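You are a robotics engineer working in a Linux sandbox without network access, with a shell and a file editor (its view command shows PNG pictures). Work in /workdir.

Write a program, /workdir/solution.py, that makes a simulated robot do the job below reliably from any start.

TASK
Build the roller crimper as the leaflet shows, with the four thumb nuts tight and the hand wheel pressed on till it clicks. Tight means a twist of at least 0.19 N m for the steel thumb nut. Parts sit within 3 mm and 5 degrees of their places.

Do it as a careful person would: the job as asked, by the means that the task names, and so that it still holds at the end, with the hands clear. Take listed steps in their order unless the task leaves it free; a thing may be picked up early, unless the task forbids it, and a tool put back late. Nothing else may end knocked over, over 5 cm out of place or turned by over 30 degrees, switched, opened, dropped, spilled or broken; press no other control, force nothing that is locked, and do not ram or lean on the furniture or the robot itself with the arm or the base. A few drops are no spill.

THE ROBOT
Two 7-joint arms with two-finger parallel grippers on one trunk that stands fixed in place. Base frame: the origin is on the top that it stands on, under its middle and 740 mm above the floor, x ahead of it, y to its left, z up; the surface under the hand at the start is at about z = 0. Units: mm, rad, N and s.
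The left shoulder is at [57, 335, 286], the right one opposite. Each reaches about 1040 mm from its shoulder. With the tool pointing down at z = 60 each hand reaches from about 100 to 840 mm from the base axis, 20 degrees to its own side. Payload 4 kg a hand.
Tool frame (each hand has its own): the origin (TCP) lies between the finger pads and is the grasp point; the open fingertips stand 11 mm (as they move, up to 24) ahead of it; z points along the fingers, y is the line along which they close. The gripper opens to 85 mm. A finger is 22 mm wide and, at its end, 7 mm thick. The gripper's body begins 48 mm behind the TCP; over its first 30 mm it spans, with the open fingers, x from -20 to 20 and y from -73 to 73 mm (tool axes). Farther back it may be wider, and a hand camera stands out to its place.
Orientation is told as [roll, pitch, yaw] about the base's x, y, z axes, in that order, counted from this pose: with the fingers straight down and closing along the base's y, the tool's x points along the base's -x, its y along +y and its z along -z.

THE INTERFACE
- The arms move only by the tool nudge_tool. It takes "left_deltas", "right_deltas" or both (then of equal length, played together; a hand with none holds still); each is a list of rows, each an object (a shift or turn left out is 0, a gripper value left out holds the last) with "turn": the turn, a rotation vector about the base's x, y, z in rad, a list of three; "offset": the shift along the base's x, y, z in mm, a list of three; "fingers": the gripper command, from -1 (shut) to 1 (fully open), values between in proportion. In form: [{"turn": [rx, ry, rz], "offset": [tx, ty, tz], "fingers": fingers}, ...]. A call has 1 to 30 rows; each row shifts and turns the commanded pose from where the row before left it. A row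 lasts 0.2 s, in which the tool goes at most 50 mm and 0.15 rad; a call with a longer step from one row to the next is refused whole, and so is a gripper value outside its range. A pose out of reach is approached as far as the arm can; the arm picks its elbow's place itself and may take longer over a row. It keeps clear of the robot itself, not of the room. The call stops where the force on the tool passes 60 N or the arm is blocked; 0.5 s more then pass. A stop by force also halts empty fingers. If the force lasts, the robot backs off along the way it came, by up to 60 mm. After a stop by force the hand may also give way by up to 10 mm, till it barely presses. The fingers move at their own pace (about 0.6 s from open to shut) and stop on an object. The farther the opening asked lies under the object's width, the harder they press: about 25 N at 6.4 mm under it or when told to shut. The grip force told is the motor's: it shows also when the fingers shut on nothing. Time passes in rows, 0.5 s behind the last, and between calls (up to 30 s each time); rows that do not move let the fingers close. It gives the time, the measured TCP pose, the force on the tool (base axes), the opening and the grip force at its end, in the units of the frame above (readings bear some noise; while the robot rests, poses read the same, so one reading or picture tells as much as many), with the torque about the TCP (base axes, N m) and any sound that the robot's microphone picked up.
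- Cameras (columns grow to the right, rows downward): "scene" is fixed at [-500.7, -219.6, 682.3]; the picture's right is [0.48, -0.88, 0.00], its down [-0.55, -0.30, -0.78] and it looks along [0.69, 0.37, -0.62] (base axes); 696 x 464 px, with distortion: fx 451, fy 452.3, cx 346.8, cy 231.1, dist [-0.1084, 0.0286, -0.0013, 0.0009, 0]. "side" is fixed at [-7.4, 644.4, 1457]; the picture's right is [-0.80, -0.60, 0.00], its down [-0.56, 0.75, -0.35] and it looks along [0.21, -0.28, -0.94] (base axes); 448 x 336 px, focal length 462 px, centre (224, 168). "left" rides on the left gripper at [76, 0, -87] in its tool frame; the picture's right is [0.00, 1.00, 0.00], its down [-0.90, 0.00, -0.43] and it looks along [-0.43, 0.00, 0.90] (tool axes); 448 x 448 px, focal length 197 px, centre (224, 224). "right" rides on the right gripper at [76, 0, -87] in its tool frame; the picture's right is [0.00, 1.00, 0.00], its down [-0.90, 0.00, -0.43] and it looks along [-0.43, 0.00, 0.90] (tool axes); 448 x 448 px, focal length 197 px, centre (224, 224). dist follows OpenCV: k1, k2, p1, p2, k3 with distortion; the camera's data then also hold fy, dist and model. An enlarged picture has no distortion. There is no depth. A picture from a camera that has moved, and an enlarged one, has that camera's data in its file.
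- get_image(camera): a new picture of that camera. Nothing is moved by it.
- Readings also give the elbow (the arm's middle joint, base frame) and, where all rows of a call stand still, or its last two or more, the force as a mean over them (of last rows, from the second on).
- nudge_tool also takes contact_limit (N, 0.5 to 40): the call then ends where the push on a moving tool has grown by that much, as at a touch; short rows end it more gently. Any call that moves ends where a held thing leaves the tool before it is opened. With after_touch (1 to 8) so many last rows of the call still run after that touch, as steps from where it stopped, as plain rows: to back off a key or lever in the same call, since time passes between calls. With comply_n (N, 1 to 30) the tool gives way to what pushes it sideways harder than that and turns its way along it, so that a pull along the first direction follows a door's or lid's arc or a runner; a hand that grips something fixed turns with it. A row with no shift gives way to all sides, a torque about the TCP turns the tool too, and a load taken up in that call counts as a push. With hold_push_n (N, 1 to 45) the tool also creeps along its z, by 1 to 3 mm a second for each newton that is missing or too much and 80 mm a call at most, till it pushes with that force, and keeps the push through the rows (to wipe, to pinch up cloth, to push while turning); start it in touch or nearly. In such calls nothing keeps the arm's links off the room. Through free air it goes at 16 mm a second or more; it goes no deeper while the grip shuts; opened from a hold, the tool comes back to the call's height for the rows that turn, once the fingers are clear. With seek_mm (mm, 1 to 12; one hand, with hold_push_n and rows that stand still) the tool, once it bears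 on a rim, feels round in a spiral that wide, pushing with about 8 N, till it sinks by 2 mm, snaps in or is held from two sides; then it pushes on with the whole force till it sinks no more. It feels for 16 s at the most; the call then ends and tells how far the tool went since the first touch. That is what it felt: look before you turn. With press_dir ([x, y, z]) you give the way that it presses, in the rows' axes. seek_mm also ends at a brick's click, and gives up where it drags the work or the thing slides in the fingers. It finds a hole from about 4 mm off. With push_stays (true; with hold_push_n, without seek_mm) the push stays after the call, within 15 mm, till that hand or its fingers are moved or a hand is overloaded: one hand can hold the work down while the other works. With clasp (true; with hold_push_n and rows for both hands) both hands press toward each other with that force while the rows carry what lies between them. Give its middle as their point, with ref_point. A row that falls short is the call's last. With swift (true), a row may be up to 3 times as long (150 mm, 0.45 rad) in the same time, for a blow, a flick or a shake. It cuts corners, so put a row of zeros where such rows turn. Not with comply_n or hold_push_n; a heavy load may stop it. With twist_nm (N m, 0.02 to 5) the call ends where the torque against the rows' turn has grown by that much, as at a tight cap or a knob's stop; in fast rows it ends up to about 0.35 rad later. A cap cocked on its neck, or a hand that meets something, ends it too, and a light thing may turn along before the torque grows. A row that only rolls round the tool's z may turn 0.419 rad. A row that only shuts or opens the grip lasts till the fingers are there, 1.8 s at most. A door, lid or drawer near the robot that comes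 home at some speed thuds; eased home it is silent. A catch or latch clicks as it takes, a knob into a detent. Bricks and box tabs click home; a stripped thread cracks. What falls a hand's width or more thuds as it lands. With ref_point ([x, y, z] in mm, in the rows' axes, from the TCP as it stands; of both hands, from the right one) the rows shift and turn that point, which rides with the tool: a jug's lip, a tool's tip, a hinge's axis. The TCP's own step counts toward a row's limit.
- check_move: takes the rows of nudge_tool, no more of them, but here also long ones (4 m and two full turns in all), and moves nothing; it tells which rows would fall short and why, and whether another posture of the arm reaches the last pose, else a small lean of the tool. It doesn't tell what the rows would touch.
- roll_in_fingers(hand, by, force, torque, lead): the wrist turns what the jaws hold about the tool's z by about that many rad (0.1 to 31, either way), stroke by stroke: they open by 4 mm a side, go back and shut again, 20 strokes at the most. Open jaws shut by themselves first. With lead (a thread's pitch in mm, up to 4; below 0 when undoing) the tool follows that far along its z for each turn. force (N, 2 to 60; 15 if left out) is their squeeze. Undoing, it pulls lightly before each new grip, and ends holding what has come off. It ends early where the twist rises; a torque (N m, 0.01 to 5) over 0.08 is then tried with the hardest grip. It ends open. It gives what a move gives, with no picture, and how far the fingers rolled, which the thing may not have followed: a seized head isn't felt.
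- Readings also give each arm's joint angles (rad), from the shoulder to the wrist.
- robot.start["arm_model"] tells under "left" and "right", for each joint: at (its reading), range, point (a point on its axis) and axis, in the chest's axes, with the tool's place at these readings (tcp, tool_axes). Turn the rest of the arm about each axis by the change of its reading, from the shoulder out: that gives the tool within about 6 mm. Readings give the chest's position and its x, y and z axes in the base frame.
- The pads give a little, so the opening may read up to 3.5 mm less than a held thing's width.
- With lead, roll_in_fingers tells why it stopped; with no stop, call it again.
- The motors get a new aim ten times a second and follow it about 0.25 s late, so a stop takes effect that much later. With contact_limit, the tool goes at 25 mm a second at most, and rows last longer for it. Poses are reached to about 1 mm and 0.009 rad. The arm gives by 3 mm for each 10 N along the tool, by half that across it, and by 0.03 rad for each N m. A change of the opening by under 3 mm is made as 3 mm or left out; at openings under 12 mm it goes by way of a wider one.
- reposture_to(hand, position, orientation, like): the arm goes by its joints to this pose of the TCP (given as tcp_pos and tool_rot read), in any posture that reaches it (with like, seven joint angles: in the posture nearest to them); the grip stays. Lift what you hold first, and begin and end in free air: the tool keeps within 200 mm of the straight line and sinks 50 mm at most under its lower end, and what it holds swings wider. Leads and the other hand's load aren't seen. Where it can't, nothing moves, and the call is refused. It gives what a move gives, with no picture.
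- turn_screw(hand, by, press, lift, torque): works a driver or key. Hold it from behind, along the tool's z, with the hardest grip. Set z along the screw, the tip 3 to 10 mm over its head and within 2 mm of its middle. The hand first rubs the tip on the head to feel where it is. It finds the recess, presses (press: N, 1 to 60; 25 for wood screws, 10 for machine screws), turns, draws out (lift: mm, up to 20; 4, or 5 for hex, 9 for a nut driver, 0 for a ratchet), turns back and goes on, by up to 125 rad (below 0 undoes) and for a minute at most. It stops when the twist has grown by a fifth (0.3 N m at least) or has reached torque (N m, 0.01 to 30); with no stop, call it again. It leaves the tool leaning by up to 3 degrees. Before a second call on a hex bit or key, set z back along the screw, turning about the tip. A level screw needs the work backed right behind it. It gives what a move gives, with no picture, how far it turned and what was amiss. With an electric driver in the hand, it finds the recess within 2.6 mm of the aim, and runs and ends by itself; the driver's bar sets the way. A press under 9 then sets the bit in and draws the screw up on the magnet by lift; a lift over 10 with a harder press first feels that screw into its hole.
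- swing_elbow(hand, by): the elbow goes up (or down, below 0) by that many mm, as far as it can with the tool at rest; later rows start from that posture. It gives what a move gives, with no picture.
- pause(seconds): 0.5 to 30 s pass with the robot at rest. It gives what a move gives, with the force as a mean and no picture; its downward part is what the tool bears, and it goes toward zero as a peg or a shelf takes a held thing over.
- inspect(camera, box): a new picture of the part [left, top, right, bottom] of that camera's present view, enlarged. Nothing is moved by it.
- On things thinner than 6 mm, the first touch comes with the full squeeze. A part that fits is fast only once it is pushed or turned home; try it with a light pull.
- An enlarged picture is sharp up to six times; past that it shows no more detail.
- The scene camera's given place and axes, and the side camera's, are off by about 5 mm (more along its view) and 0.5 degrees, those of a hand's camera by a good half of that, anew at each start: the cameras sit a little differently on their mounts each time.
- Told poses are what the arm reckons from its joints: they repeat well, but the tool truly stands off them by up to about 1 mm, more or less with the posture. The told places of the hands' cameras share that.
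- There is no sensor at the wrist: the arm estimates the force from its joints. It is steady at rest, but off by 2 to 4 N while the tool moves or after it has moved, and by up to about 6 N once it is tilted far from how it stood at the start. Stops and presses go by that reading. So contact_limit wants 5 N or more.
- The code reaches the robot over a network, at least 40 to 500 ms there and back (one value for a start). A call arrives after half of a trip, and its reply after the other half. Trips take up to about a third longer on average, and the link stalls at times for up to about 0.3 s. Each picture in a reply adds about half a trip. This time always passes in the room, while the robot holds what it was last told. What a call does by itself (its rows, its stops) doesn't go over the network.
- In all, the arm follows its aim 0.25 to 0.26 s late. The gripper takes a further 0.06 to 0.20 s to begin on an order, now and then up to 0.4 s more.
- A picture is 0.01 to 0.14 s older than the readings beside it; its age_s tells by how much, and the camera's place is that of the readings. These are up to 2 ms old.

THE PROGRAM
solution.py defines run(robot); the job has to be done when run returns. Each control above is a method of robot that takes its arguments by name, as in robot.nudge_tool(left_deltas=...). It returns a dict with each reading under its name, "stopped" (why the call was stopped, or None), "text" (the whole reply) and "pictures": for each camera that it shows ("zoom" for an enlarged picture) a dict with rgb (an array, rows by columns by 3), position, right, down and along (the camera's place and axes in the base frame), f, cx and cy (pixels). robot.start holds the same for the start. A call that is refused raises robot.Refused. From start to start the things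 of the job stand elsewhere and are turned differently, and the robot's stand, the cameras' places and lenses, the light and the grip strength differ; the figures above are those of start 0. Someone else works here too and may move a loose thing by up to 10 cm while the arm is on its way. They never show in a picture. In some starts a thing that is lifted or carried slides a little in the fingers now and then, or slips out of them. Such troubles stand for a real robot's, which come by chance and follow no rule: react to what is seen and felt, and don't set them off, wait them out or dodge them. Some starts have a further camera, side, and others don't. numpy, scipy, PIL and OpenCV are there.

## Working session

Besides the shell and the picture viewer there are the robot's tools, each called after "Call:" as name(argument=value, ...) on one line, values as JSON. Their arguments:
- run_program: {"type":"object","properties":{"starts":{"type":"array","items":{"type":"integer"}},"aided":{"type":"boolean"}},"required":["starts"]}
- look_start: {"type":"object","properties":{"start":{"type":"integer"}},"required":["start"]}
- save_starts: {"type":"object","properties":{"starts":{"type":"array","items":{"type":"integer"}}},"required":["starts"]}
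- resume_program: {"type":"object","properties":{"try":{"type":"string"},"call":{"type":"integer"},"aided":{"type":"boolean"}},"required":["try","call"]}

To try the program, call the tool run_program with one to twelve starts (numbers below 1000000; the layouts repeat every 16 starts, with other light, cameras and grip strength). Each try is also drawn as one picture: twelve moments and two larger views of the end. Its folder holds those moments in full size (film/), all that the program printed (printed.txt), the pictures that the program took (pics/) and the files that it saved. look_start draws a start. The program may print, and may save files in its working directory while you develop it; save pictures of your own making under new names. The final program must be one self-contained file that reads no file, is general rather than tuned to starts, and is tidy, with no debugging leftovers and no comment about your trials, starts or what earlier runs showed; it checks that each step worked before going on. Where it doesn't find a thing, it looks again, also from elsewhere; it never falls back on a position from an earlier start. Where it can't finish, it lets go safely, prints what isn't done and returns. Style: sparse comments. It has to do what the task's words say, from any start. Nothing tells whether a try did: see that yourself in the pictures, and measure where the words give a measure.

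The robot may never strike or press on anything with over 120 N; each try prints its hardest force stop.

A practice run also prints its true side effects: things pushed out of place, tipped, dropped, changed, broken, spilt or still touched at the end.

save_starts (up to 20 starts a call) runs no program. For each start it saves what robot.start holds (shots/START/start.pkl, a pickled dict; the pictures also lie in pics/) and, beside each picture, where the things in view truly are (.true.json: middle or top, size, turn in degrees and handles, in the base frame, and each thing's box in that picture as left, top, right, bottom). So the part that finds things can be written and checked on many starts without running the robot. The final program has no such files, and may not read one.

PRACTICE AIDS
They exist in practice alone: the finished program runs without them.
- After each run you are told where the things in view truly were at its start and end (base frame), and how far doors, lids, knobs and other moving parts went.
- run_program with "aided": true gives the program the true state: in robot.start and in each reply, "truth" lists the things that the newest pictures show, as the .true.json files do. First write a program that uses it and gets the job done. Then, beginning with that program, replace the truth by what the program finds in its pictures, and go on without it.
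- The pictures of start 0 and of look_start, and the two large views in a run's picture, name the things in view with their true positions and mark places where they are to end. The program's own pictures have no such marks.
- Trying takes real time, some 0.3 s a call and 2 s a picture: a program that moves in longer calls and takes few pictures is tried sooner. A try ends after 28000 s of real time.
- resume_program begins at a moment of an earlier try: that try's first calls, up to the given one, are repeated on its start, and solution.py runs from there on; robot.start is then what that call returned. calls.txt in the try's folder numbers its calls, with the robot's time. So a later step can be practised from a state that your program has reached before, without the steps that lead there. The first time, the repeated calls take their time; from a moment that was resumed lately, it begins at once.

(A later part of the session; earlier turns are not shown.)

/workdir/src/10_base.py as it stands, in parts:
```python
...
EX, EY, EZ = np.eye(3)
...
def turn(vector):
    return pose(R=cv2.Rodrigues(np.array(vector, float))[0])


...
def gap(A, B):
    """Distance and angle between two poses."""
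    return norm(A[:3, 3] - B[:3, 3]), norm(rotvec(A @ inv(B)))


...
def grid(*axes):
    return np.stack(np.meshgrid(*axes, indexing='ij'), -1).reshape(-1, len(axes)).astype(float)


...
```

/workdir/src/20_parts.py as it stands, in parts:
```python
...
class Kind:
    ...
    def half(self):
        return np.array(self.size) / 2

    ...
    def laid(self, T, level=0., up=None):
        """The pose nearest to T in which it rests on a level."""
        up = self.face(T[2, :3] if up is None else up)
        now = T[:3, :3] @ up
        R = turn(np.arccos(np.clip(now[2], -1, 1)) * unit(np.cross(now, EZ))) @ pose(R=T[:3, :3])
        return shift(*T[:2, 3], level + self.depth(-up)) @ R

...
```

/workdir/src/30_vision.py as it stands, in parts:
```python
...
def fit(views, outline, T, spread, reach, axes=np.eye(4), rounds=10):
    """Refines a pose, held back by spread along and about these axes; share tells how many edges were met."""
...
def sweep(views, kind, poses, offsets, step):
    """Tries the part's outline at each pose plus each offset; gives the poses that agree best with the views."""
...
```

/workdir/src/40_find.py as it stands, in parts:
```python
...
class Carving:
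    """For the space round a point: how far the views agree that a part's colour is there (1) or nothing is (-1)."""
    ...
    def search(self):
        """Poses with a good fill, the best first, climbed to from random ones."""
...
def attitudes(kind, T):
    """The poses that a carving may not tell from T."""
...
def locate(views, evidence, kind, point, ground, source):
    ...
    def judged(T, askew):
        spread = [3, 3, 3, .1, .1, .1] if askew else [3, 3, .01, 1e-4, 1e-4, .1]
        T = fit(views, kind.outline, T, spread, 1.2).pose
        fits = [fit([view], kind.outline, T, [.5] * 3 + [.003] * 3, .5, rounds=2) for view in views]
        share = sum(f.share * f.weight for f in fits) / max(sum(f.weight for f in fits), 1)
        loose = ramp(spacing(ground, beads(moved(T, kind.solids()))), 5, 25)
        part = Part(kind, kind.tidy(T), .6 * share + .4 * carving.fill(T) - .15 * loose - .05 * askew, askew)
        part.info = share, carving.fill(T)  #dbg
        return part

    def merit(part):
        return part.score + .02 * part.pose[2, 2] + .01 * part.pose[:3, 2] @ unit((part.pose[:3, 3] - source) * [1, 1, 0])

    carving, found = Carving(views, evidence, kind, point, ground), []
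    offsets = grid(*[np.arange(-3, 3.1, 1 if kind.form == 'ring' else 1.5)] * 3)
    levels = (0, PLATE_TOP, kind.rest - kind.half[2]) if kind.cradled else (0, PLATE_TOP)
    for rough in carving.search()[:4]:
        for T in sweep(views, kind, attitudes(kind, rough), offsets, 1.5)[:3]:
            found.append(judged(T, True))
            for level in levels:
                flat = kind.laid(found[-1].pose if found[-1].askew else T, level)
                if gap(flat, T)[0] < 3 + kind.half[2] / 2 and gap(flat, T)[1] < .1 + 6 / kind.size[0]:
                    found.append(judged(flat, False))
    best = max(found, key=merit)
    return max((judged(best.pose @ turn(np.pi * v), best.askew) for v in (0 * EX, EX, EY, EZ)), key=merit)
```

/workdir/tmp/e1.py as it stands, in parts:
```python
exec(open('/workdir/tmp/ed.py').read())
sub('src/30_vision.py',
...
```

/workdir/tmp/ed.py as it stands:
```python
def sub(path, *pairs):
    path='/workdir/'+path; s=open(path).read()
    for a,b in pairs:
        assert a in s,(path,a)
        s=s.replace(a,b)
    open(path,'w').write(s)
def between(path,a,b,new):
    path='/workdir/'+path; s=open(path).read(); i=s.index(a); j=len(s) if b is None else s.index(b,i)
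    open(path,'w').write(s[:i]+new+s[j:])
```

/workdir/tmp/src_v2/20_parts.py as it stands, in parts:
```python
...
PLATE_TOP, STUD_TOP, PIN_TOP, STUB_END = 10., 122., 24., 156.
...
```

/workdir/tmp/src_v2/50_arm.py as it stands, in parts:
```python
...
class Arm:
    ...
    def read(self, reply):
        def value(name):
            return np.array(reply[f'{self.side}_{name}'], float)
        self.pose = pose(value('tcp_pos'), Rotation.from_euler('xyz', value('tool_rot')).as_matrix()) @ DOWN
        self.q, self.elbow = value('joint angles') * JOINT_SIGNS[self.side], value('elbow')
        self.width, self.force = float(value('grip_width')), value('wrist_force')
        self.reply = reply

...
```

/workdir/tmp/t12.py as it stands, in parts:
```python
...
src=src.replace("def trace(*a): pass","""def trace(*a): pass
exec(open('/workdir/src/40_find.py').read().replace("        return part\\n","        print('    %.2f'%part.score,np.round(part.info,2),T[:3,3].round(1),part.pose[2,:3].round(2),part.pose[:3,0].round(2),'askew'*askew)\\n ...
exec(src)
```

View /workdir/tmp/a.png

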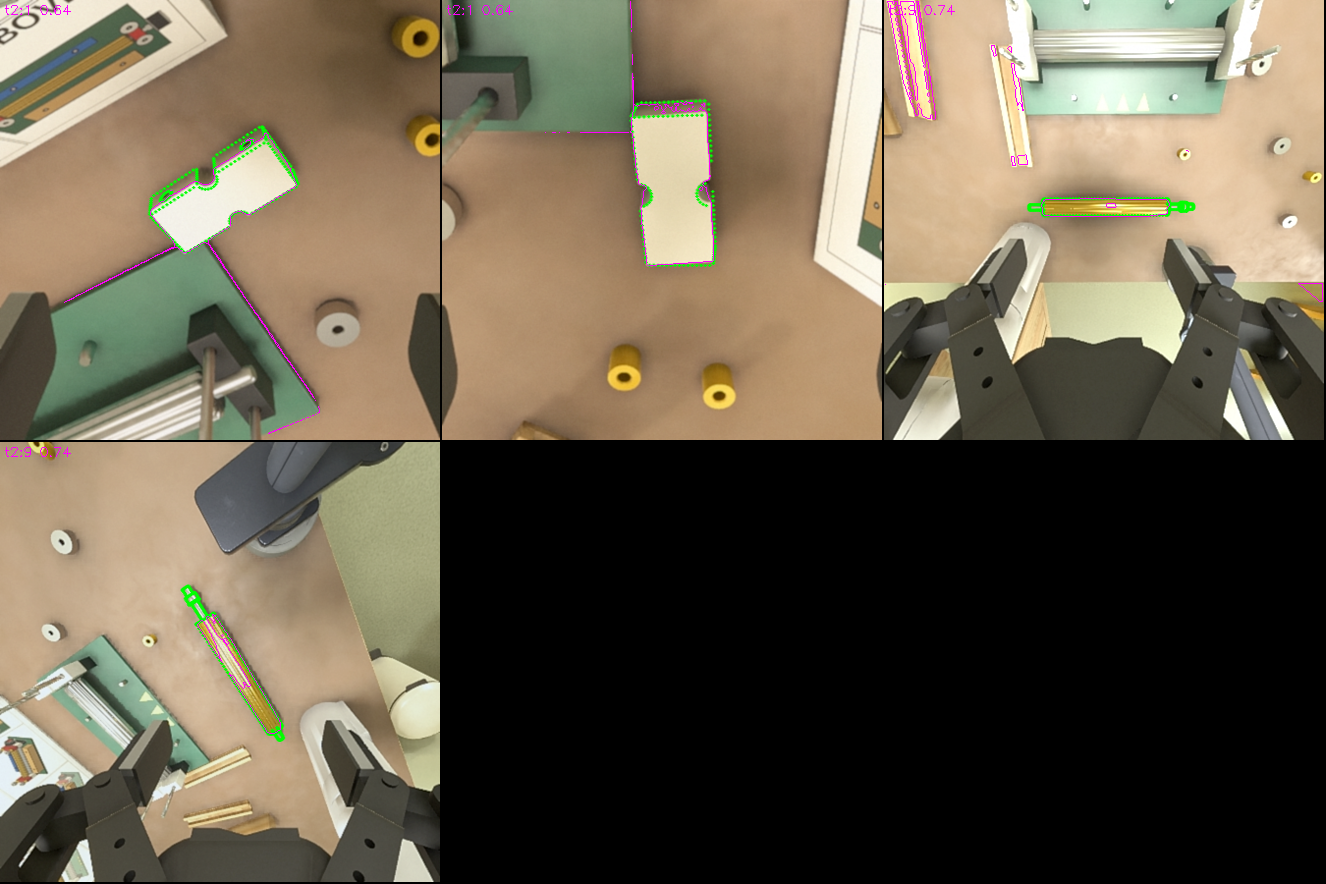

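```bash
cd /workdir; cat > tmp/e2.py <<'EOF'
exec(open('/workdir/tmp/ed.py').read())
between('src/40_find.py', "    carving, found = Carving(", None, '''    carving, found = Carving(views, evidence, kind, point, ground), []
    step = np.interp(kind.size[0], (16, 70), (1.2, 1.8))
    across = step * np.arange(-3, 4)
    levels = (0, PLATE_TOP, kind.rest - kind.half[2]) if kind.cradled else (0, PLATE_TOP)
    for rough in carving.search()[:4]:
        poses = attitudes(kind, rough)
        flats = [flat for T in poses for flat in (kind.laid(T, level) for level in levels)
                 if gap(flat, T)[0] < 12 and gap(flat, T)[1] < (.35 if kind.form == 'bar' else .13)]
        found += [judged(T, True) for T in sweep(views, kind, poses, grid(across, across, across - step), step)[:3]]
        if flats:
            found += [judged(T, False) for T in sweep(views, kind, flats, grid(across, across, [0]), step)[:3]]
    best = max(found, key=merit)
    return max((judged(best.pose @ turn(np.pi * v), best.askew) for v in (0 * EX, EX, EY, EZ)), key=merit)
''')
sub('src/40_find.py', ("T = fit(views, kind.outline, T, spread, 1.2).pose", "T = fit(views, kind.outline, T, spread, 1.2 if kind.form == 'roller' else 2.5).pose"),
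("[3, 3, 3, .1, .1, .1] if askew", "[3, 3, 3, .2, .2, .2] if askew"))
EOF
python3 tmp/e2.py; (python3 tmp/t11.py 026_start1:0,4,6,10,16 026_start2 026_start7 026_start4 | cut -c1-175) > tmp/o1.txt & python3 tmp/t11.py 026_start9 | cut -c1-175; wait; cat tmp/o1.txt
```

```text
026_start9 0 lower be 0.89 [0.96 0.79] [ 470.3 -270.6    9. ] [ 0. -1. -0.]   ('old 0.96', array([ 470., -271.,    9.])) 2s
026_start9 1 plain ro 0.72 [0.81 0.63] [291.4 351.3  23.3] [ 0. -0.  1.]   ('old 0.85', array([291., 351.,  23.])) 4s
026_start9 2 plain ro 0.78 [0.9  0.74] [368.  150.8  34.6] [0. 0. 1.] askew  ('old 0.91', array([368., 151.,  35.])) 2s
026_start9 3 drive ro 0.79 [0.81 0.81] [373.2 419.6  23.3] [-0. -0.  1.]   ('old 0.75', array([373., 416.,  15.])) 5s
026_start9 4 drive ro 0.79 [0.73 0.95] [374.2 419.3  23.3] [0. 0. 1.]   ('old 0.72', array([374., 416.,  15.])) 4s
026_start9 5 drive ro 0.80 [0.74 0.94] [373.8 419.4  23.3] [0. 0. 1.]   ('old 0.73', array([374., 419.,  23.])) 4s
026_start9 6 thumb nu 0.51 [0.66 0.27] [386.1   8.3  22.5] [-1. -0. -0.]   ('old 0.31', array([425.,  44.,  63.])) 5s
026_start9 7 thumb nu 0.47 [0.68 0.15] [280.2 115.4  12.5] [ 1. -0. -0.]   ('old 0.02', array([221., 101.,  18.])) 3s
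026_start9 8 thumb nu 0.14 [ 0.32 -0.  ] [342.7 293.7  94.8] [ 1.   -0.    0.03] askew  ('old 0.36', array([300., 281.,   9.])) 4s
026_start9 9 thumb nu 0.46 [0.62 0.23] [280.  115.   12.5] [1. 0. 0.]   ('old 0.64', array([280., 115.,  12.])) 5s
026_start9 10 thumb nu 0.06 [0.43 0.  ] [362.  121.9 129.6] [ 0.96 -0.03  0.27] askew  ('old 0.52', array([368., 116.,  95.])) 5s
026_start9 11 thumb nu -0.33 [ 0.   -0.34] [ 71.4 172.2 142.7] [0. 0. 1.] askew  ('old 0.03', array([ 94., 225.,  -3.])) 2s
026_start9 12 thumb nu 0.13 [ 0.28 -0.01] [107.5 306.3  22.5] [-1.  0.  0.]   ('old 0.18', array([144., 291.,  18.])) 4s
026_start9 13 thumb nu 0.15 [0.35 0.37] [ 76.2 246.8  91. ] [ 0.65  0.02 -0.76] askew  ('old 0.22', array([ 81., 260.,  38.])) 6s
026_start9 14 thumb nu -0.20 [0. 0.] [ 32.8 276.3 124.3] [0. 0. 1.] askew  ('old 0.10', array([ 61., 257.,  18.])) 6s
026_start9 15 thumb nu 0.56 [0.3  0.95] [-58.   34.8  12.5] [ 1.  0. -0.]   ('old 0.21', array([-30.,  99.,  21.])) 6s
026_start9 16 thumb nu -0.06 [0. 0.] [359.8  48.3 112.6] [-0.26  0.    0.97] askew  ('old 0.35', array([343.,  58.,  48.])) 4s
026_start9 17 thumb nu 0.46 [0.85 0.01] [335.9 -38.9   6.3] [0.   0.01 1.  ] askew  ('old 0.86', array([336., -39.,   6.])) 4s
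026_start9 18 thumb nu 0.58 [0.79 0.39] [196.3   4.9   6.1] [-0.01  0.    1.  ] askew  ('old 0.93', array([196.,   5.,   6.])) 3s
026_start9 19 thumb nu 0.71 [0.87 0.46] [197.    5.2   7. ] [ 0. -0.  1.]   ('old 0.95', array([197.,   5.,   6.])) 3s
026_start9 20 thumb nu 0.71 [0.88 0.46] [196.9   3.5   7. ] [0. 0. 1.]   ('old 0.76', array([197.,   4.,   7.])) 3s
026_start9 21 thumb nu -0.30 [ 0.09 -0.37] [278.7 191.3  80.7] [1.   0.   0.06] askew  ('old 0.26', array([281., 208.,  15.])) 3s
026_start9 22 thumb nu -0.47 [ 0.   -0.69] [148.8 122.2 152.3] [0. 0. 1.] askew  ('old 0.01', array([149.,  81.,  17.])) 2s
026_start9 23 thumb nu 0.25 [0.59 0.  ] [380.5 237.9 105.7] [-0.93 -0.   -0.37] askew  ('old 0.11', array([383., 214.,  18.])) 5s
026_start9 24 thumb nu 0.04 [0.2  0.31] [203.5 258.4 125.1] [ 0.42 -0.01  0.91] askew  ('old 0.28', array([232., 291., 116.])) 6s
026_start9 25 thumb nu -0.36 [ 0.   -0.39] [147.1 277.5  72.8] [0. 0. 1.] askew  ('old 0.07', array([120., 215.,  12.])) 3s
026_start9 26 thumb nu -0.18 [0.04 0.  ] [ 53.9 287.9  46.8] [-1.   -0.   -0.05] askew  ('old 0.42', array([ 74., 286.,  13.])) 4s
026_start9 27 thumb nu -0.20 [0. 0.] [  0.5 238.6 126.3] [0. 0. 1.] askew  ('old 0.06', array([ 57., 248.,  19.])) 4s
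026_start9 28 thumb nu 0.00 [0.23 0.16] [ 74.8 245.7  51. ] [ 0.87 -0.05  0.5 ] askew  ('old 0.35', array([ 82., 287.,  13.])) 4s
026_start9 29 thumb nu 0.42 [0.61 0.26] [280.1 115.2  11.7] [-1.    0.   -0.01] askew  ('old 0.67', array([280., 115.,  12.])) 2s
026_start9 30 thumb nu -0.48 [ 0.   -0.71] [220.1 145.1 154.6] [0. 0. 1.] askew  ('old 0.03', array([179.,  98.,  18.])) 3s
026_start9 31 thumb nu 0.54 [0.71 0.29] [280.  115.7  12.5] [-1. -0.  0.]   ('old 0.69', array([282., 115.,  14.])) 6s
026_start9 32 thumb nu 0.49 [0.7  0.31] [189.4   3.7  12.5] [ 1.   -0.   -0.01] askew  ('old 0.59', array([189.,   4.,  12.])) 2s
026_start9 33 thumb nu 0.46 [0.61 0.36] [189.    3.5  11.4] [-1.   -0.   -0.01] askew  ('old 0.58', array([189.,   4.,  12.])) 2s
026_start9 34 thumb nu 0.16 [ 0.27 -0.02] [10.6 44.2 12.5] [ 1. -0.  0.]   ('old 0.26', array([18., 57.,  8.])) 4s
026_start9 35 thumb nu 0.48 [0.26 0.8 ] [-58.3  34.6  12.5] [-1.  0.  0.]   ('old 0.04', array([-24., 109.,   6.])) 4s
026_start9 36 thumb nu 0.12 [0.54 0.  ] [357.4  80.7 123.4] [ 0.97  0.02 -0.22] askew  ('old 0.00', array([352.,  37.,   2.])) 4s
026_start9 37 thumb nu 0.29 [0.77 0.  ] [366.5  88.6 114.5] [-0.99  0.   -0.16] askew  ('old 0.11', array([336.,  74.,  -7.])) 4s
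026_start9 38 thumb nu 0.47 [0.73 0.09] [188.7   3.8  12.5] [ 1.  0. -0.]   ('old 0.74', array([189.,   4.,  12.])) 4s
026_start9 39 feed tab 0.85 [0.89 0.78] [485.9 458.5  18. ] [-0. -1.  0.]   ('old 0.89', array([486., 459.,  18.])) 7s
026_start1 0 plain ro 0.75 [0.78 0.72] [366.8 373.3  15.2] [-0. -0.  1.]   ('old 0.65', array([368., 366.,  33.])) 3s
026_start1 4 plain ro 0.72 [0.75 0.67] [366.7 373.6  15.3] [ 0. -0.  1.]   ('old 0.70', array([367., 367.,  30.])) 3s
026_start1 6 plain ro 0.74 [0.75 0.72] [366.7 373.6  15.2] [-0.  0.  1.]   ('old 0.65', array([367., 373.,  29.])) 3s
026_start1 10 plain ro 0.75 [0.75 0.75] [366.8 372.5  15.2] [ 0. -0.  1.]   ('old 0.62', array([422., 367.,  32.])) 4s
026_start1 16 plain ro 0.76 [0.77 0.76] [367.  379.6  15.2] [0. 0. 1.]   ('old 0.57', array([417., 399.,  50.])) 3s
026_start2 0 plain ro 0.73 [0.82 0.73] [365.9 150.5  34.6] [-0.01  0.    1.  ] askew  ('old 0.86', array([366., 151.,  34.])) 3s
026_start2 1 double b 0.87 [0.93 0.78] [460.1 -20.    9. ] [ 0. -1.  0.]   ('old 0.94', array([460., -20.,   9.])) 2s
026_start2 2 drive ro 0.59 [0.74 0.36] [371.6 345.3  15.2] [-0.  0.  1.]   ('old 0.57', array([420., 346.,  13.])) 6s
026_start2 3 drive ro 0.52 [0.7  0.24] [444.9 340.   15.3] [0. 0. 1.]   ('old 0.43', array([371., 515.,  42.])) 5s
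026_start2 4 drive ro 0.51 [0.72 0.2 ] [418.  341.5  15.3] [0. 0. 1.]   ('old 0.44', array([373., 510.,  23.])) 4s
026_start2 5 drive ro 0.58 [0.74 0.34] [371.3 345.5  15.3] [0. 0. 1.]   ('old 0.64', array([411., 345.,  10.])) 6s
026_start2 6 drive ro 0.69 [0.7  0.69] [121.1 513.8  15.2] [0. 0. 1.]   ('old 0.63', array([118., 520.,   9.])) 5s
026_start2 7 drive ro 0.69 [0.78 0.55] [119.  541.2  15.2] [ 0. -0.  1.]   ('old 0.73', array([116., 541.,   7.])) 5s
026_start2 8 drive ro 0.78 [0.83 0.7 ] [144.  163.2  15.2] [0. 0. 1.]   ('old 0.76', array([141., 162.,   7.])) 6s
026_start2 9 drive ro 0.78 [0.79 0.76] [141.5 173.4  15.2] [-0.  0.  1.]   ('old 0.71', array([138., 173.,   9.])) 6s
026_start2 10 drive ro 0.72 [0.72 0.71] [140.  171.   15.2] [0. 0. 1.]   ('old 0.71', array([138., 171.,   8.])) 4s
026_start2 11 drive ro 0.77 [0.77 0.76] [141.4 170.6  15.2] [-0. -0.  1.]   ('old 0.72', array([138., 170.,   9.])) 5s
026_start2 12 drive ro 0.77 [0.79 0.75] [141.5 171.3  15.2] [ 0. -0.  1.]   ('old 0.69', array([137., 171.,   7.])) 3s
026_start2 13 drive ro 0.73 [0.74 0.71] [141.9 173.   15.2] [0. 0. 1.]   ('old 0.69', array([141., 173.,  15.])) 4s
026_start2 14 spring b 0.88 [0.89 0.99] [307.6  33.9  17.3] [-1. -0. -0.] askew  ('old 0.87', array([307.,  34.,  18.])) 2s
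026_start7 0 lower be 0.80 [0.89 0.68] [183.8 351.5   9. ] [ 0. -1. -0.]   ('old 0.92', array([184., 351.,   9.])) 1s
026_start4 0 lower be -0.18 [ 0.04 -0.01] [237.8 158.3  83.2] [0.95 0.07 0.3 ] askew  ('old 0.30', array([307.,  47.,   3.])) 1s
026_start4 1 lower be -0.20 [0. 0.] [247.8 143.2 152.8] [ 1.    0.03 -0.02] askew  ('old 0.38', array([300., 218.,  22.])) 1s
026_start4 2 lower be 0.24 [0.14 0.37] [348.1 641.7  13. ] [-0.  0.  1.]   ('old 0.46', array([412., 514.,  21.])) 3s
026_start4 3 lower be 0.19 [0.19 0.18] [403.3 590.9  13. ] [ 0. -0.  1.]   ('old 0.52', array([331., 624.,  40.])) 2s
026_start4 4 lower be 0.23 [0.48 0.36] [123.7 855.3  68.3] [0.17 0.98 0.11] askew  ('old 0.21', array([141., 736.,  19.])) 1s
026_start4 5 lower be 0.30 [0.63 0.31] [466.7 486.6  57. ] [-0.2   0.82  0.53] askew  ('old 0.43', array([341., 607.,   4.])) 2s
026_start4 6 lower be 0.54 [0.77 0.32] [460.5  53.7  19.8] [-0.19 -0.11  0.97] askew  ('old 0.38', array([404.,  17.,   1.])) 2s
026_start4 7 lower be 0.27 [ 0.49 -0.05] [387.  508.8   9. ] [-0.  1. -0.]   ('old 0.68', array([429., 523., 145.])) 3s
026_start4 8 lower be 0.22 [0.24 0.2 ] [473.8 494.7  13. ] [ 0. -0.  1.]   ('old 0.39', array([396., 589.,   2.])) 2s
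026_start4 9 lower be 0.37 [ 0.65 -0.04] [471.8 377.   35. ] [-1. -0.  0.]   ('old 0.38', array([424., 282.,   7.])) 2s
026_start4 10 lower be 0.19 [0.48 0.26] [453.2 478.3  48.6] [ 0.33 -0.63  0.71] askew  ('old 0.41', array([354., 603.,  12.])) 2s
026_start4 11 lower be 0.07 [0.04 0.51] [581.9 892.   38.3] [-0.25 -0.12  0.96] askew  ('old 0.27', array([583., 760.,  10.])) 2s
026_start4 12 lower be -0.20 [0. 0.] [209.8 193.2 150.8] [ 0.   -0.11  0.99] askew  ('old 0.31', array([305., 147.,  -3.])) 2s
026_start4 13 lower be 0.17 [0.28 0.  ] [369.  607.1  13. ] [-0. -0.  1.]   ('old 0.46', array([364., 609.,  14.])) 3s
026_start4 14 lower be 0.25 [0.46 0.05] [356.  594.5  12.9] [-0.02 -0.92  0.38] askew  ('old 0.47', array([316., 628.,  45.])) 4s
026_start4 15 lower be 0.15 [0.25 0.51] [137.  844.   62.3] [0.1  0.52 0.85] askew  ('old 0.22', array([151., 735.,  10.])) 2s
026_start4 16 lower be 0.38 [0.54 0.42] [360.6 489.7  26.6] [ 0.04 -0.5   0.86] askew  ('old 0.44', array([358., 600.,   7.])) 2s
026_start4 17 lower be 0.49 [0.47 0.53] [462.8  54.9  23. ] [ 0. -0.  1.]   ('old 0.22', array([367.,  73., 100.])) 2s
026_start4 18 lower be 0.22 [0.38 0.11] [410.3 599.8  27.3] [-0.91  0.17  0.39] askew  ('old 0.54', array([289., 611.,  16.])) 2s
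026_start4 19 lower be 0.37 [0.62 0.01] [454.1 340.4   9. ] [ 0. -1.  0.]   ('old 0.43', array([405., 280.,  -0.])) 3s
026_start4 20 lower be 0.75 [0.93 0.48] [ 172.1 -254.2   13. ] [0. 0. 1.]   ('old 0.91', array([ 172., -254.,   13.])) 2s
026_start4 21 lower be 0.21 [0.22 0.33] [298.9 657.9  17. ] [-0.05 -0.02  1.  ] askew  ('old 0.50', array([363., 515.,  30.])) 3s
026_start4 22 lower be -0.14 [ 0.12 -0.02] [223.3 134.2  91.8] [-0.92 -0.03  0.4 ] askew  ('old 0.22', array([306.,  95.,   8.])) 1s
026_start4 23 lower be 0.71 [0.97 0.45] [459.9  54.2  19.3] [ 0.19 -0.02  0.98] askew  ('old 0.97', array([460.,  54.,  19.])) 3s
026_start4 24 lower be 0.72 [0.98 0.45] [457.9  46.6  19.8] [-0.21  0.    0.98] askew  ('old 0.98', array([458.,  47.,  20.])) 2s
026_start4 25 lower be 0.72 [0.99 0.31] [236.8 -13.5  13. ] [-0. -0.  1.]   ('old 0.99', array([237., -14.,  13.])) 3s
026_start4 26 double b 0.44 [0.39 0.64] [314.7 136.2  21.2] [0.11 0.71 0.69] askew  ('old 0.40', array([394., 225.,   5.])) 3s
026_start4 27 double b 0.17 [0.45 0.23] [413.8 219.6 120.3] [ 0.2  -0.17  0.96] askew  ('old 0.44', array([373., 355.,  41.])) 2s
026_start4 28 double b 0.50 [0.48 0.64] [342.9 164.8  44.1] [-0.83 -0.49  0.28] askew  ('old 0.45', array([350., 147.,  84.])) 2s
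026_start4 29 double b 0.36 [0.63 0.46] [  2.4 139.9 172.9] [0.49 0.24 0.84] askew  ('old 0.29', array([114., 221., 140.])) 2s
026_start4 30 double b 0.89 [0.95 0.79] [334.4 182.2  25. ] [0. 0. 1.]   ('old 0.95', array([334., 182.,  25.])) 4s
026_start4 31 double b 0.24 [0.66 0.11] [320.2 136.5  91. ] [0.86 0.04 0.51] askew  ('old 0.47', array([367.,  53., 106.])) 2s
026_start4 32 double b 0.81 [0.93 0.62] [334.6 182.3  25. ] [0. 0. 1.]   ('old 0.40', array([355., 116., 111.])) 3s
026_start4 33 double b 0.80 [0.94 0.59] [334.2 182.1  25. ] [0. 0. 1.]   ('old 0.34', array([394., 225.,   4.])) 2s
026_start4 34 double b -0.04 [0.19 0.11] [276.6 254.7  99.4] [-0.01  0.23  0.97] askew  ('old 0.43', array([334., 297.,  35.])) 2s
026_start4 35 double b 0.02 [ 0.43 -0.09] [334.4  68.8 179.5] [-0.96 -0.22 -0.2 ] askew  ('old 0.35', array([354.,  41., 119.])) 2s
026_start4 36 double b 0.89 [0.95 0.8 ] [334.2 182.3  25. ] [0. 0. 1.]   ('old 0.96', array([334., 182.,  24.])) 2s
026_start4 37 double b 0.85 [0.94 0.73] [334.5 182.3  25. ] [0. 0. 1.]   ('old 0.94', array([334., 182.,  25.])) 3s
026_start4 38 double b 0.45 [0.42 0.63] [342.8 168.3  42.6] [-0.86  0.5   0.11] askew  ('old 0.53', array([339., 173.,  37.])) 2s
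026_start4 39 double b 0.85 [0.93 0.73] [334.4 182.2  25. ] [-0. -0.  1.]   ('old 0.92', array([334., 182.,  25.])) 3s
```

```bash
cd /workdir; W=268 python3 tmp/t11.py 026_start9:6,9,17,18,31,32,15 026_start4:25,23,38 >/dev/null; grep -nE "^##|Trying|HARNESS|plan |pass on|FAILED|DONE|claim|set down" runs/026_start9/log.txt | cut -c1-120 | awk '/thumb nut call/{f=1} f' | head -50
```

```text
186:## thumb nut call 319 t 561.7
187:plan thumb nut left [ 506. -140.    7.] 0.02 0.0 39.0 True [-0. -0. 82.]
190:HARNESS lets go thumb nut plate [341.47 112.25 188.75]
191:Trying again: let go thumb nut plate.
192:## thumb nut call 330 t 586.7
212:plan thumb nut right [280. 115.  12.] 6.23 0.0 28.0 False [-0. -0. 82.]
216:Trying again: the thumb nut could not be picked up where it lay.
217:## thumb nut call 371 t 665.5
254:plan thumb nut left [336. -39.   6.] 6.33 0.0 39.0 False [ 0.  0. 82.]
256:plan thumb nut left [336. -39.   7.] 6.12 0.0 39.0 False [-0. -0. 82.]
259:pass on [197.38   5.14   7.  ] [0. 0. 1.]
261:   set down -0.2 806.0 err [0. 0. 0.] [-0. -0.  0.] z 27.8 F [0.2 0.3 1.6] w 24.4 stopped in row 9 (left hand): the 
262:Trying again: the thumb nut needs a new look.
263:## thumb nut call 448 t 808.5
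269:plan thumb nut left [196.   5.   6.] 6.05 0.01 39.0 False [ 1.  0. 82.]
272:pass on [197.38   5.14   7.  ] [0. 0. 1.]
274:   set down -0.5 836.8 err [0. 0. 0.] [ 0. -0.  0.] z 27.8 F [-0.9 -0.8  0.2] w 24.8 stopped in row 10 (left hand): 
275:Trying again: the thumb nut needs a new look.
276:## thumb nut call 467 t 839.5
282:plan thumb nut left [197.   5.   6.] 6.03 0.0 39.0 False [ 0.  0. 82.]
284:plan thumb nut left [197.   5.   7.] 6.02 0.0 39.0 False [-0. -0. 82.]
286:plan thumb nut right [197.   5.   7.] 6.0 0.0 39.0 False [ 0. -0. 82.]
289:pass on [197.38   5.14   7.  ] [0. 0. 1.]
291:   set down 0.3 878.1 err [0. 0. 0.] [-0. -0. -0.] z 28.5 F [-1.3 -1.   0.3] w 24.8 stopped in row 9 (right hand): t
292:Trying again: the thumb nut needs a new look.
293:## thumb nut call 493 t 881.0
299:plan thumb nut left [197.   4.   7.] 0.03 0.0 39.0 True [ 0.  0. 82.]
307:## thumb nut call 516 t 913.7
308:plan thumb nut left [ 245. -209.    7.] 0.02 0.0 39.0 True [-0. -0. 82.]
316:## thumb nut call 533 t 935.8
317:plan thumb nut left [ 168. -318.    7.] 2.03 0.3 39.0 True [25. -0. 82.]
325:## thumb nut call 548 t 957.9
366:plan thumb nut left [280. 115.  12.] 6.34 0.0 28.0 False [-0. -0. 82.]
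370:Trying again: the thumb nut could not be picked up where it lay.
371:## thumb nut call 626 t 1107.9
381:plan thumb nut right [282. 115.  14.] 6.07 0.0 39.0 False [-0.  0. 82.]
384:pass on [197.38   5.14  12.5 ] [-1. -0.  0.]
386:   set down 1.5 1164.9 err [0. 0. 0.] [-0. -0.  0.] z 35.1 F [-0.3 -0.2  1.9] w 24.4 stopped in row 9 (right hand): 
387:Trying again: the thumb nut needs a new look.
388:## thumb nut call 654 t 1167.6
420:plan thumb nut right [189.   4.  12.] 1.71 0.55 39.0 True [ 1. 50. 82.]
423:pass on [347.31 -45.05   7.  ] [0. 0. 1.]
425:   set down 0.1 1283.0 err [0. 0. 0.] [ 0. -0. -0.] z 25.1 F [-2.2  0.   1.6] w 24.8 stopped in row 9 (right hand): 
426:## thumb nut call 719 t 1285.5
427:plan thumb nut left [347. -45.   7.] 0.23 0.0 39.0 True [-0. -0. 82.]
435:## hand wheel call 735 t 1315.7
436:plan hand wheel right [ 333. -271.   30.] 2.38 0.1 60.2 True [-3.  8. 82.]
438:plan hand wheel left [ 337. -270.   30.] 0.85 0.1 60.2 True [ 2. -8. 82.]
448:## feed table call 760 t 1354.6
449:plan feed table left [494. 480.  20.] 0.36 0.0 50.0 True [ -0.  -0. 125.]
```

View /workdir/tmp/a.png

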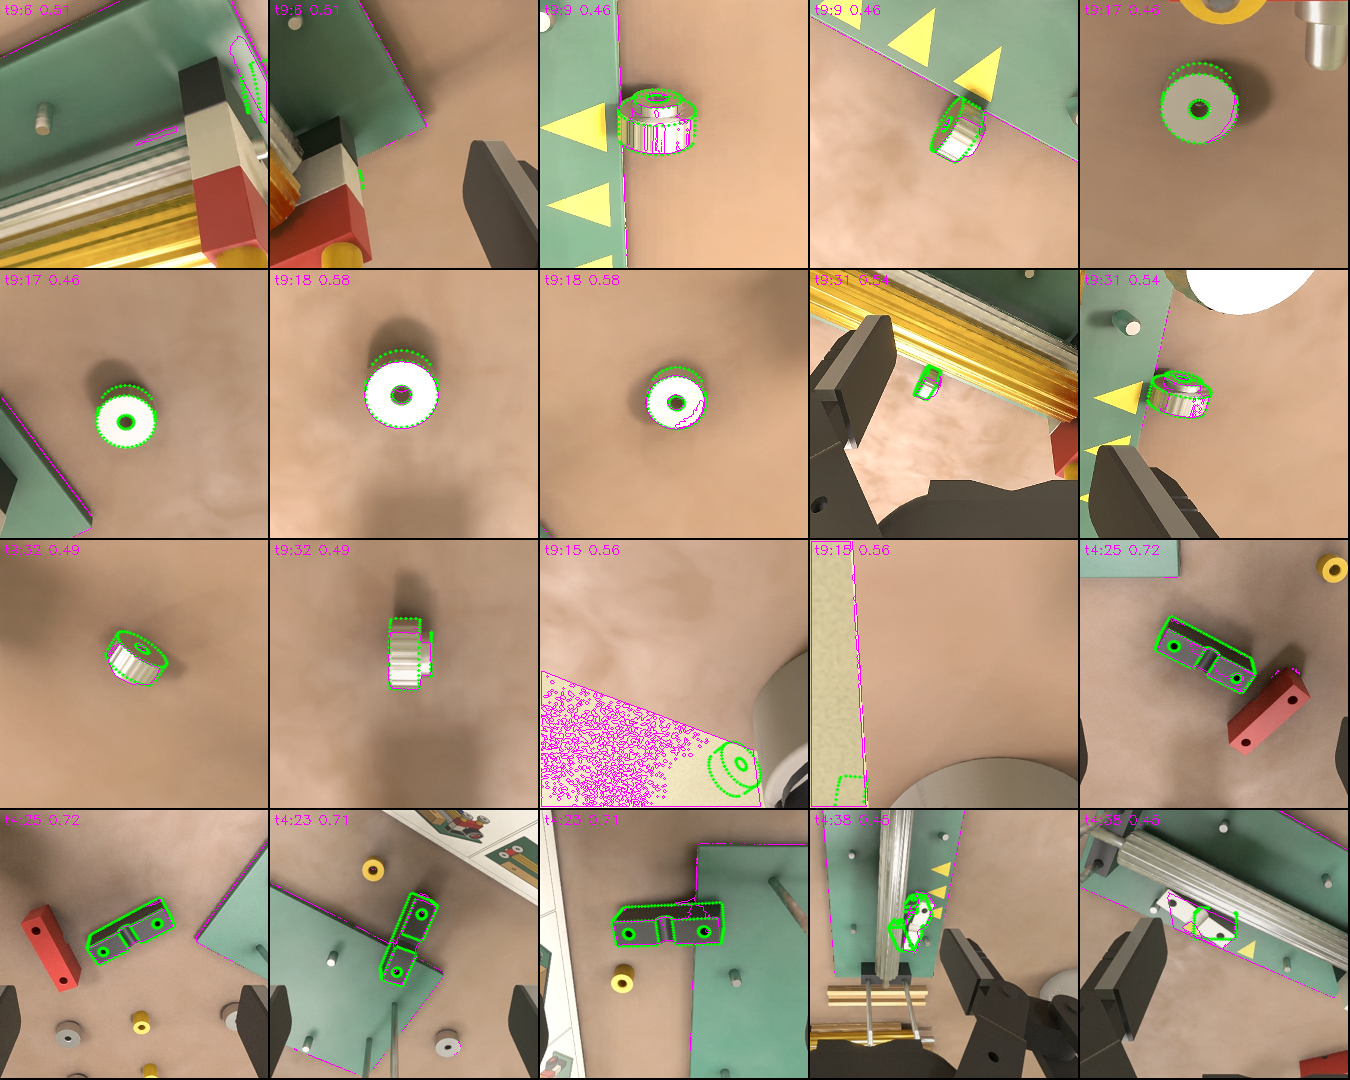

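```bash
cd /workdir; sed -n '212,216p;254,259p;366,370p;381,386p;420,425p' runs/026_start9/log.txt | cut -c1-200; grep -n "examine\|fitted" runs/026_start9/log.txt | sed -n 22,30p | cut -c1-150
```

```text
plan thumb nut right [280. 115.  12.] 6.23 0.0 28.0 False [-0. -0. 82.]
   fitted 119 0.53 [] [ 5.68  0.09 -0.  ]
   STOP 662.9 err [0. 0. 0.] [0. 0. 0.] z 33.8 F [-1.5 -1.9  2.2] w 27.6 stopped in row 12 (right hand): the force on the tool changed by as much as was asked; the commanded pose now  
   STOP 664.1 err [0. 0. 0.] [-0.  0. -0.] z 33.8 F [-0.9 -1.7  1.7] w 27.6 stopped in row 2 (right hand): the force on the tool changed by as much as was asked; the commanded pose now l 
Trying again: the thumb nut could not be picked up where it lay.
plan thumb nut left [336. -39.   6.] 6.33 0.0 39.0 False [ 0.  0. 82.]
   fitted 156 0.83 [] [-0.32 -0.36  0.65]
plan thumb nut left [336. -39.   7.] 6.12 0.0 39.0 False [-0. -0. 82.]
   fitted 157 0.79 [] [0.15 0.06 0.01]
   shut 797.4 err [ 0.7 -1.   0.1] [-6. -3.  2.] z 27.9 F [-1.1  0.3 -0.1] w 24.8  
pass on [197.38   5.14   7.  ] [0. 0. 1.]
plan thumb nut left [280. 115.  12.] 6.34 0.0 28.0 False [-0. -0. 82.]
   fitted 229 0.5 [] [ 4.92 -0.53 -0.  ]
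   STOP 1105.5 err [0. 0. 0.] [ 0.  0. -0.] z 33.6 F [-1.7 -0.2  2. ] w 28.8 stopped in row 12 (left hand): the force on the tool changed by as much as was asked; the commanded pose now l 
   STOP 1106.6 err [0. 0. 0.] [ 0.  0. -0.] z 33.6 F [-0.1  0.5  1. ] w 28.8 stopped in row 2 (left hand): the force on the tool changed by as much as was asked; the commanded pose now li 
Trying again: the thumb nut could not be picked up where it lay.
plan thumb nut right [282. 115.  14.] 6.07 0.0 39.0 False [-0.  0. 82.]
   fitted 239 0.67 [] [-0.72  0.76 -0.12]
   shut 1157.1 err [-0.   0.4  0.2] [ 1.  2. -5.] z 35.1 F [-0.6 -0.8  1.1] w 24.4  
pass on [197.38   5.14  12.5 ] [-1. -0.  0.]
   STOP 1164.9 err [0. 0. 0.] [-0. -0.  0.] z 35.1 F [-0.3 -0.2  1.9] w 24.4 stopped in row 9 (right hand): the force on the tool changed by as much as was asked; the commanded pose now l 
   set down 1.5 1164.9 err [0. 0. 0.] [-0. -0.  0.] z 35.1 F [-0.3 -0.2  1.9] w 24.4 stopped in row 9 (right hand): the force on the tool changed by as much as was asked; the commanded pose now l 
plan thumb nut right [189.   4.  12.] 1.71 0.55 39.0 True [ 1. 50. 82.]
   fitted 271 0.63 [] [-0.13 -0.07 -0.  ]
   shut 1270.2 err [1.  1.1 0. ] [-0. -3.  1.] z 28.1 F [ 1.3 -0.3  1.7] w 24.8  
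pass on [347.31 -45.05   7.  ] [0. 0. 1.]
   STOP 1283.0 err [0. 0. 0.] [ 0. -0. -0.] z 25.1 F [-2.2  0.   1.6] w 24.8 stopped in row 9 (right hand): the force on the tool changed by as much as was asked; the commanded pose now l 
   set down 0.1 1283.0 err [0. 0. 0.] [ 0. -0. -0.] z 25.1 F [-2.2  0.   1.6] w 24.8 stopped in row 9 (right hand): the force on the tool changed by as much as was asked; the commanded pose now l 
123:   examine 63 0.73 0.73 [373.74 419.37  23.3 ] [0. 0. 1.] 
125:   fitted 64 0.61 0.98 [-0.35 -1.   -0.  ]
134:   fitted 69 1.0 1.0 [ 2.47 -0.75 -0.  ]
143:   fitted 74 0.99 0.98 [-5.38 -1.5  -0.  ]
152:   fitted 79 0.85 0.9 [0.82 0.17 0.  ]
161:   fitted 84 0.82 0.92 [-4.48 -1.65  0.  ]
170:   fitted 89 0.85 0.91 [0.03 0.   0.  ]
179:   fitted 94 0.81 0.92 [-6.73 -2.62  0.  ]
188:   fitted 99 0.83 0.89 [ 0.68 -0.65  0.  ]
```

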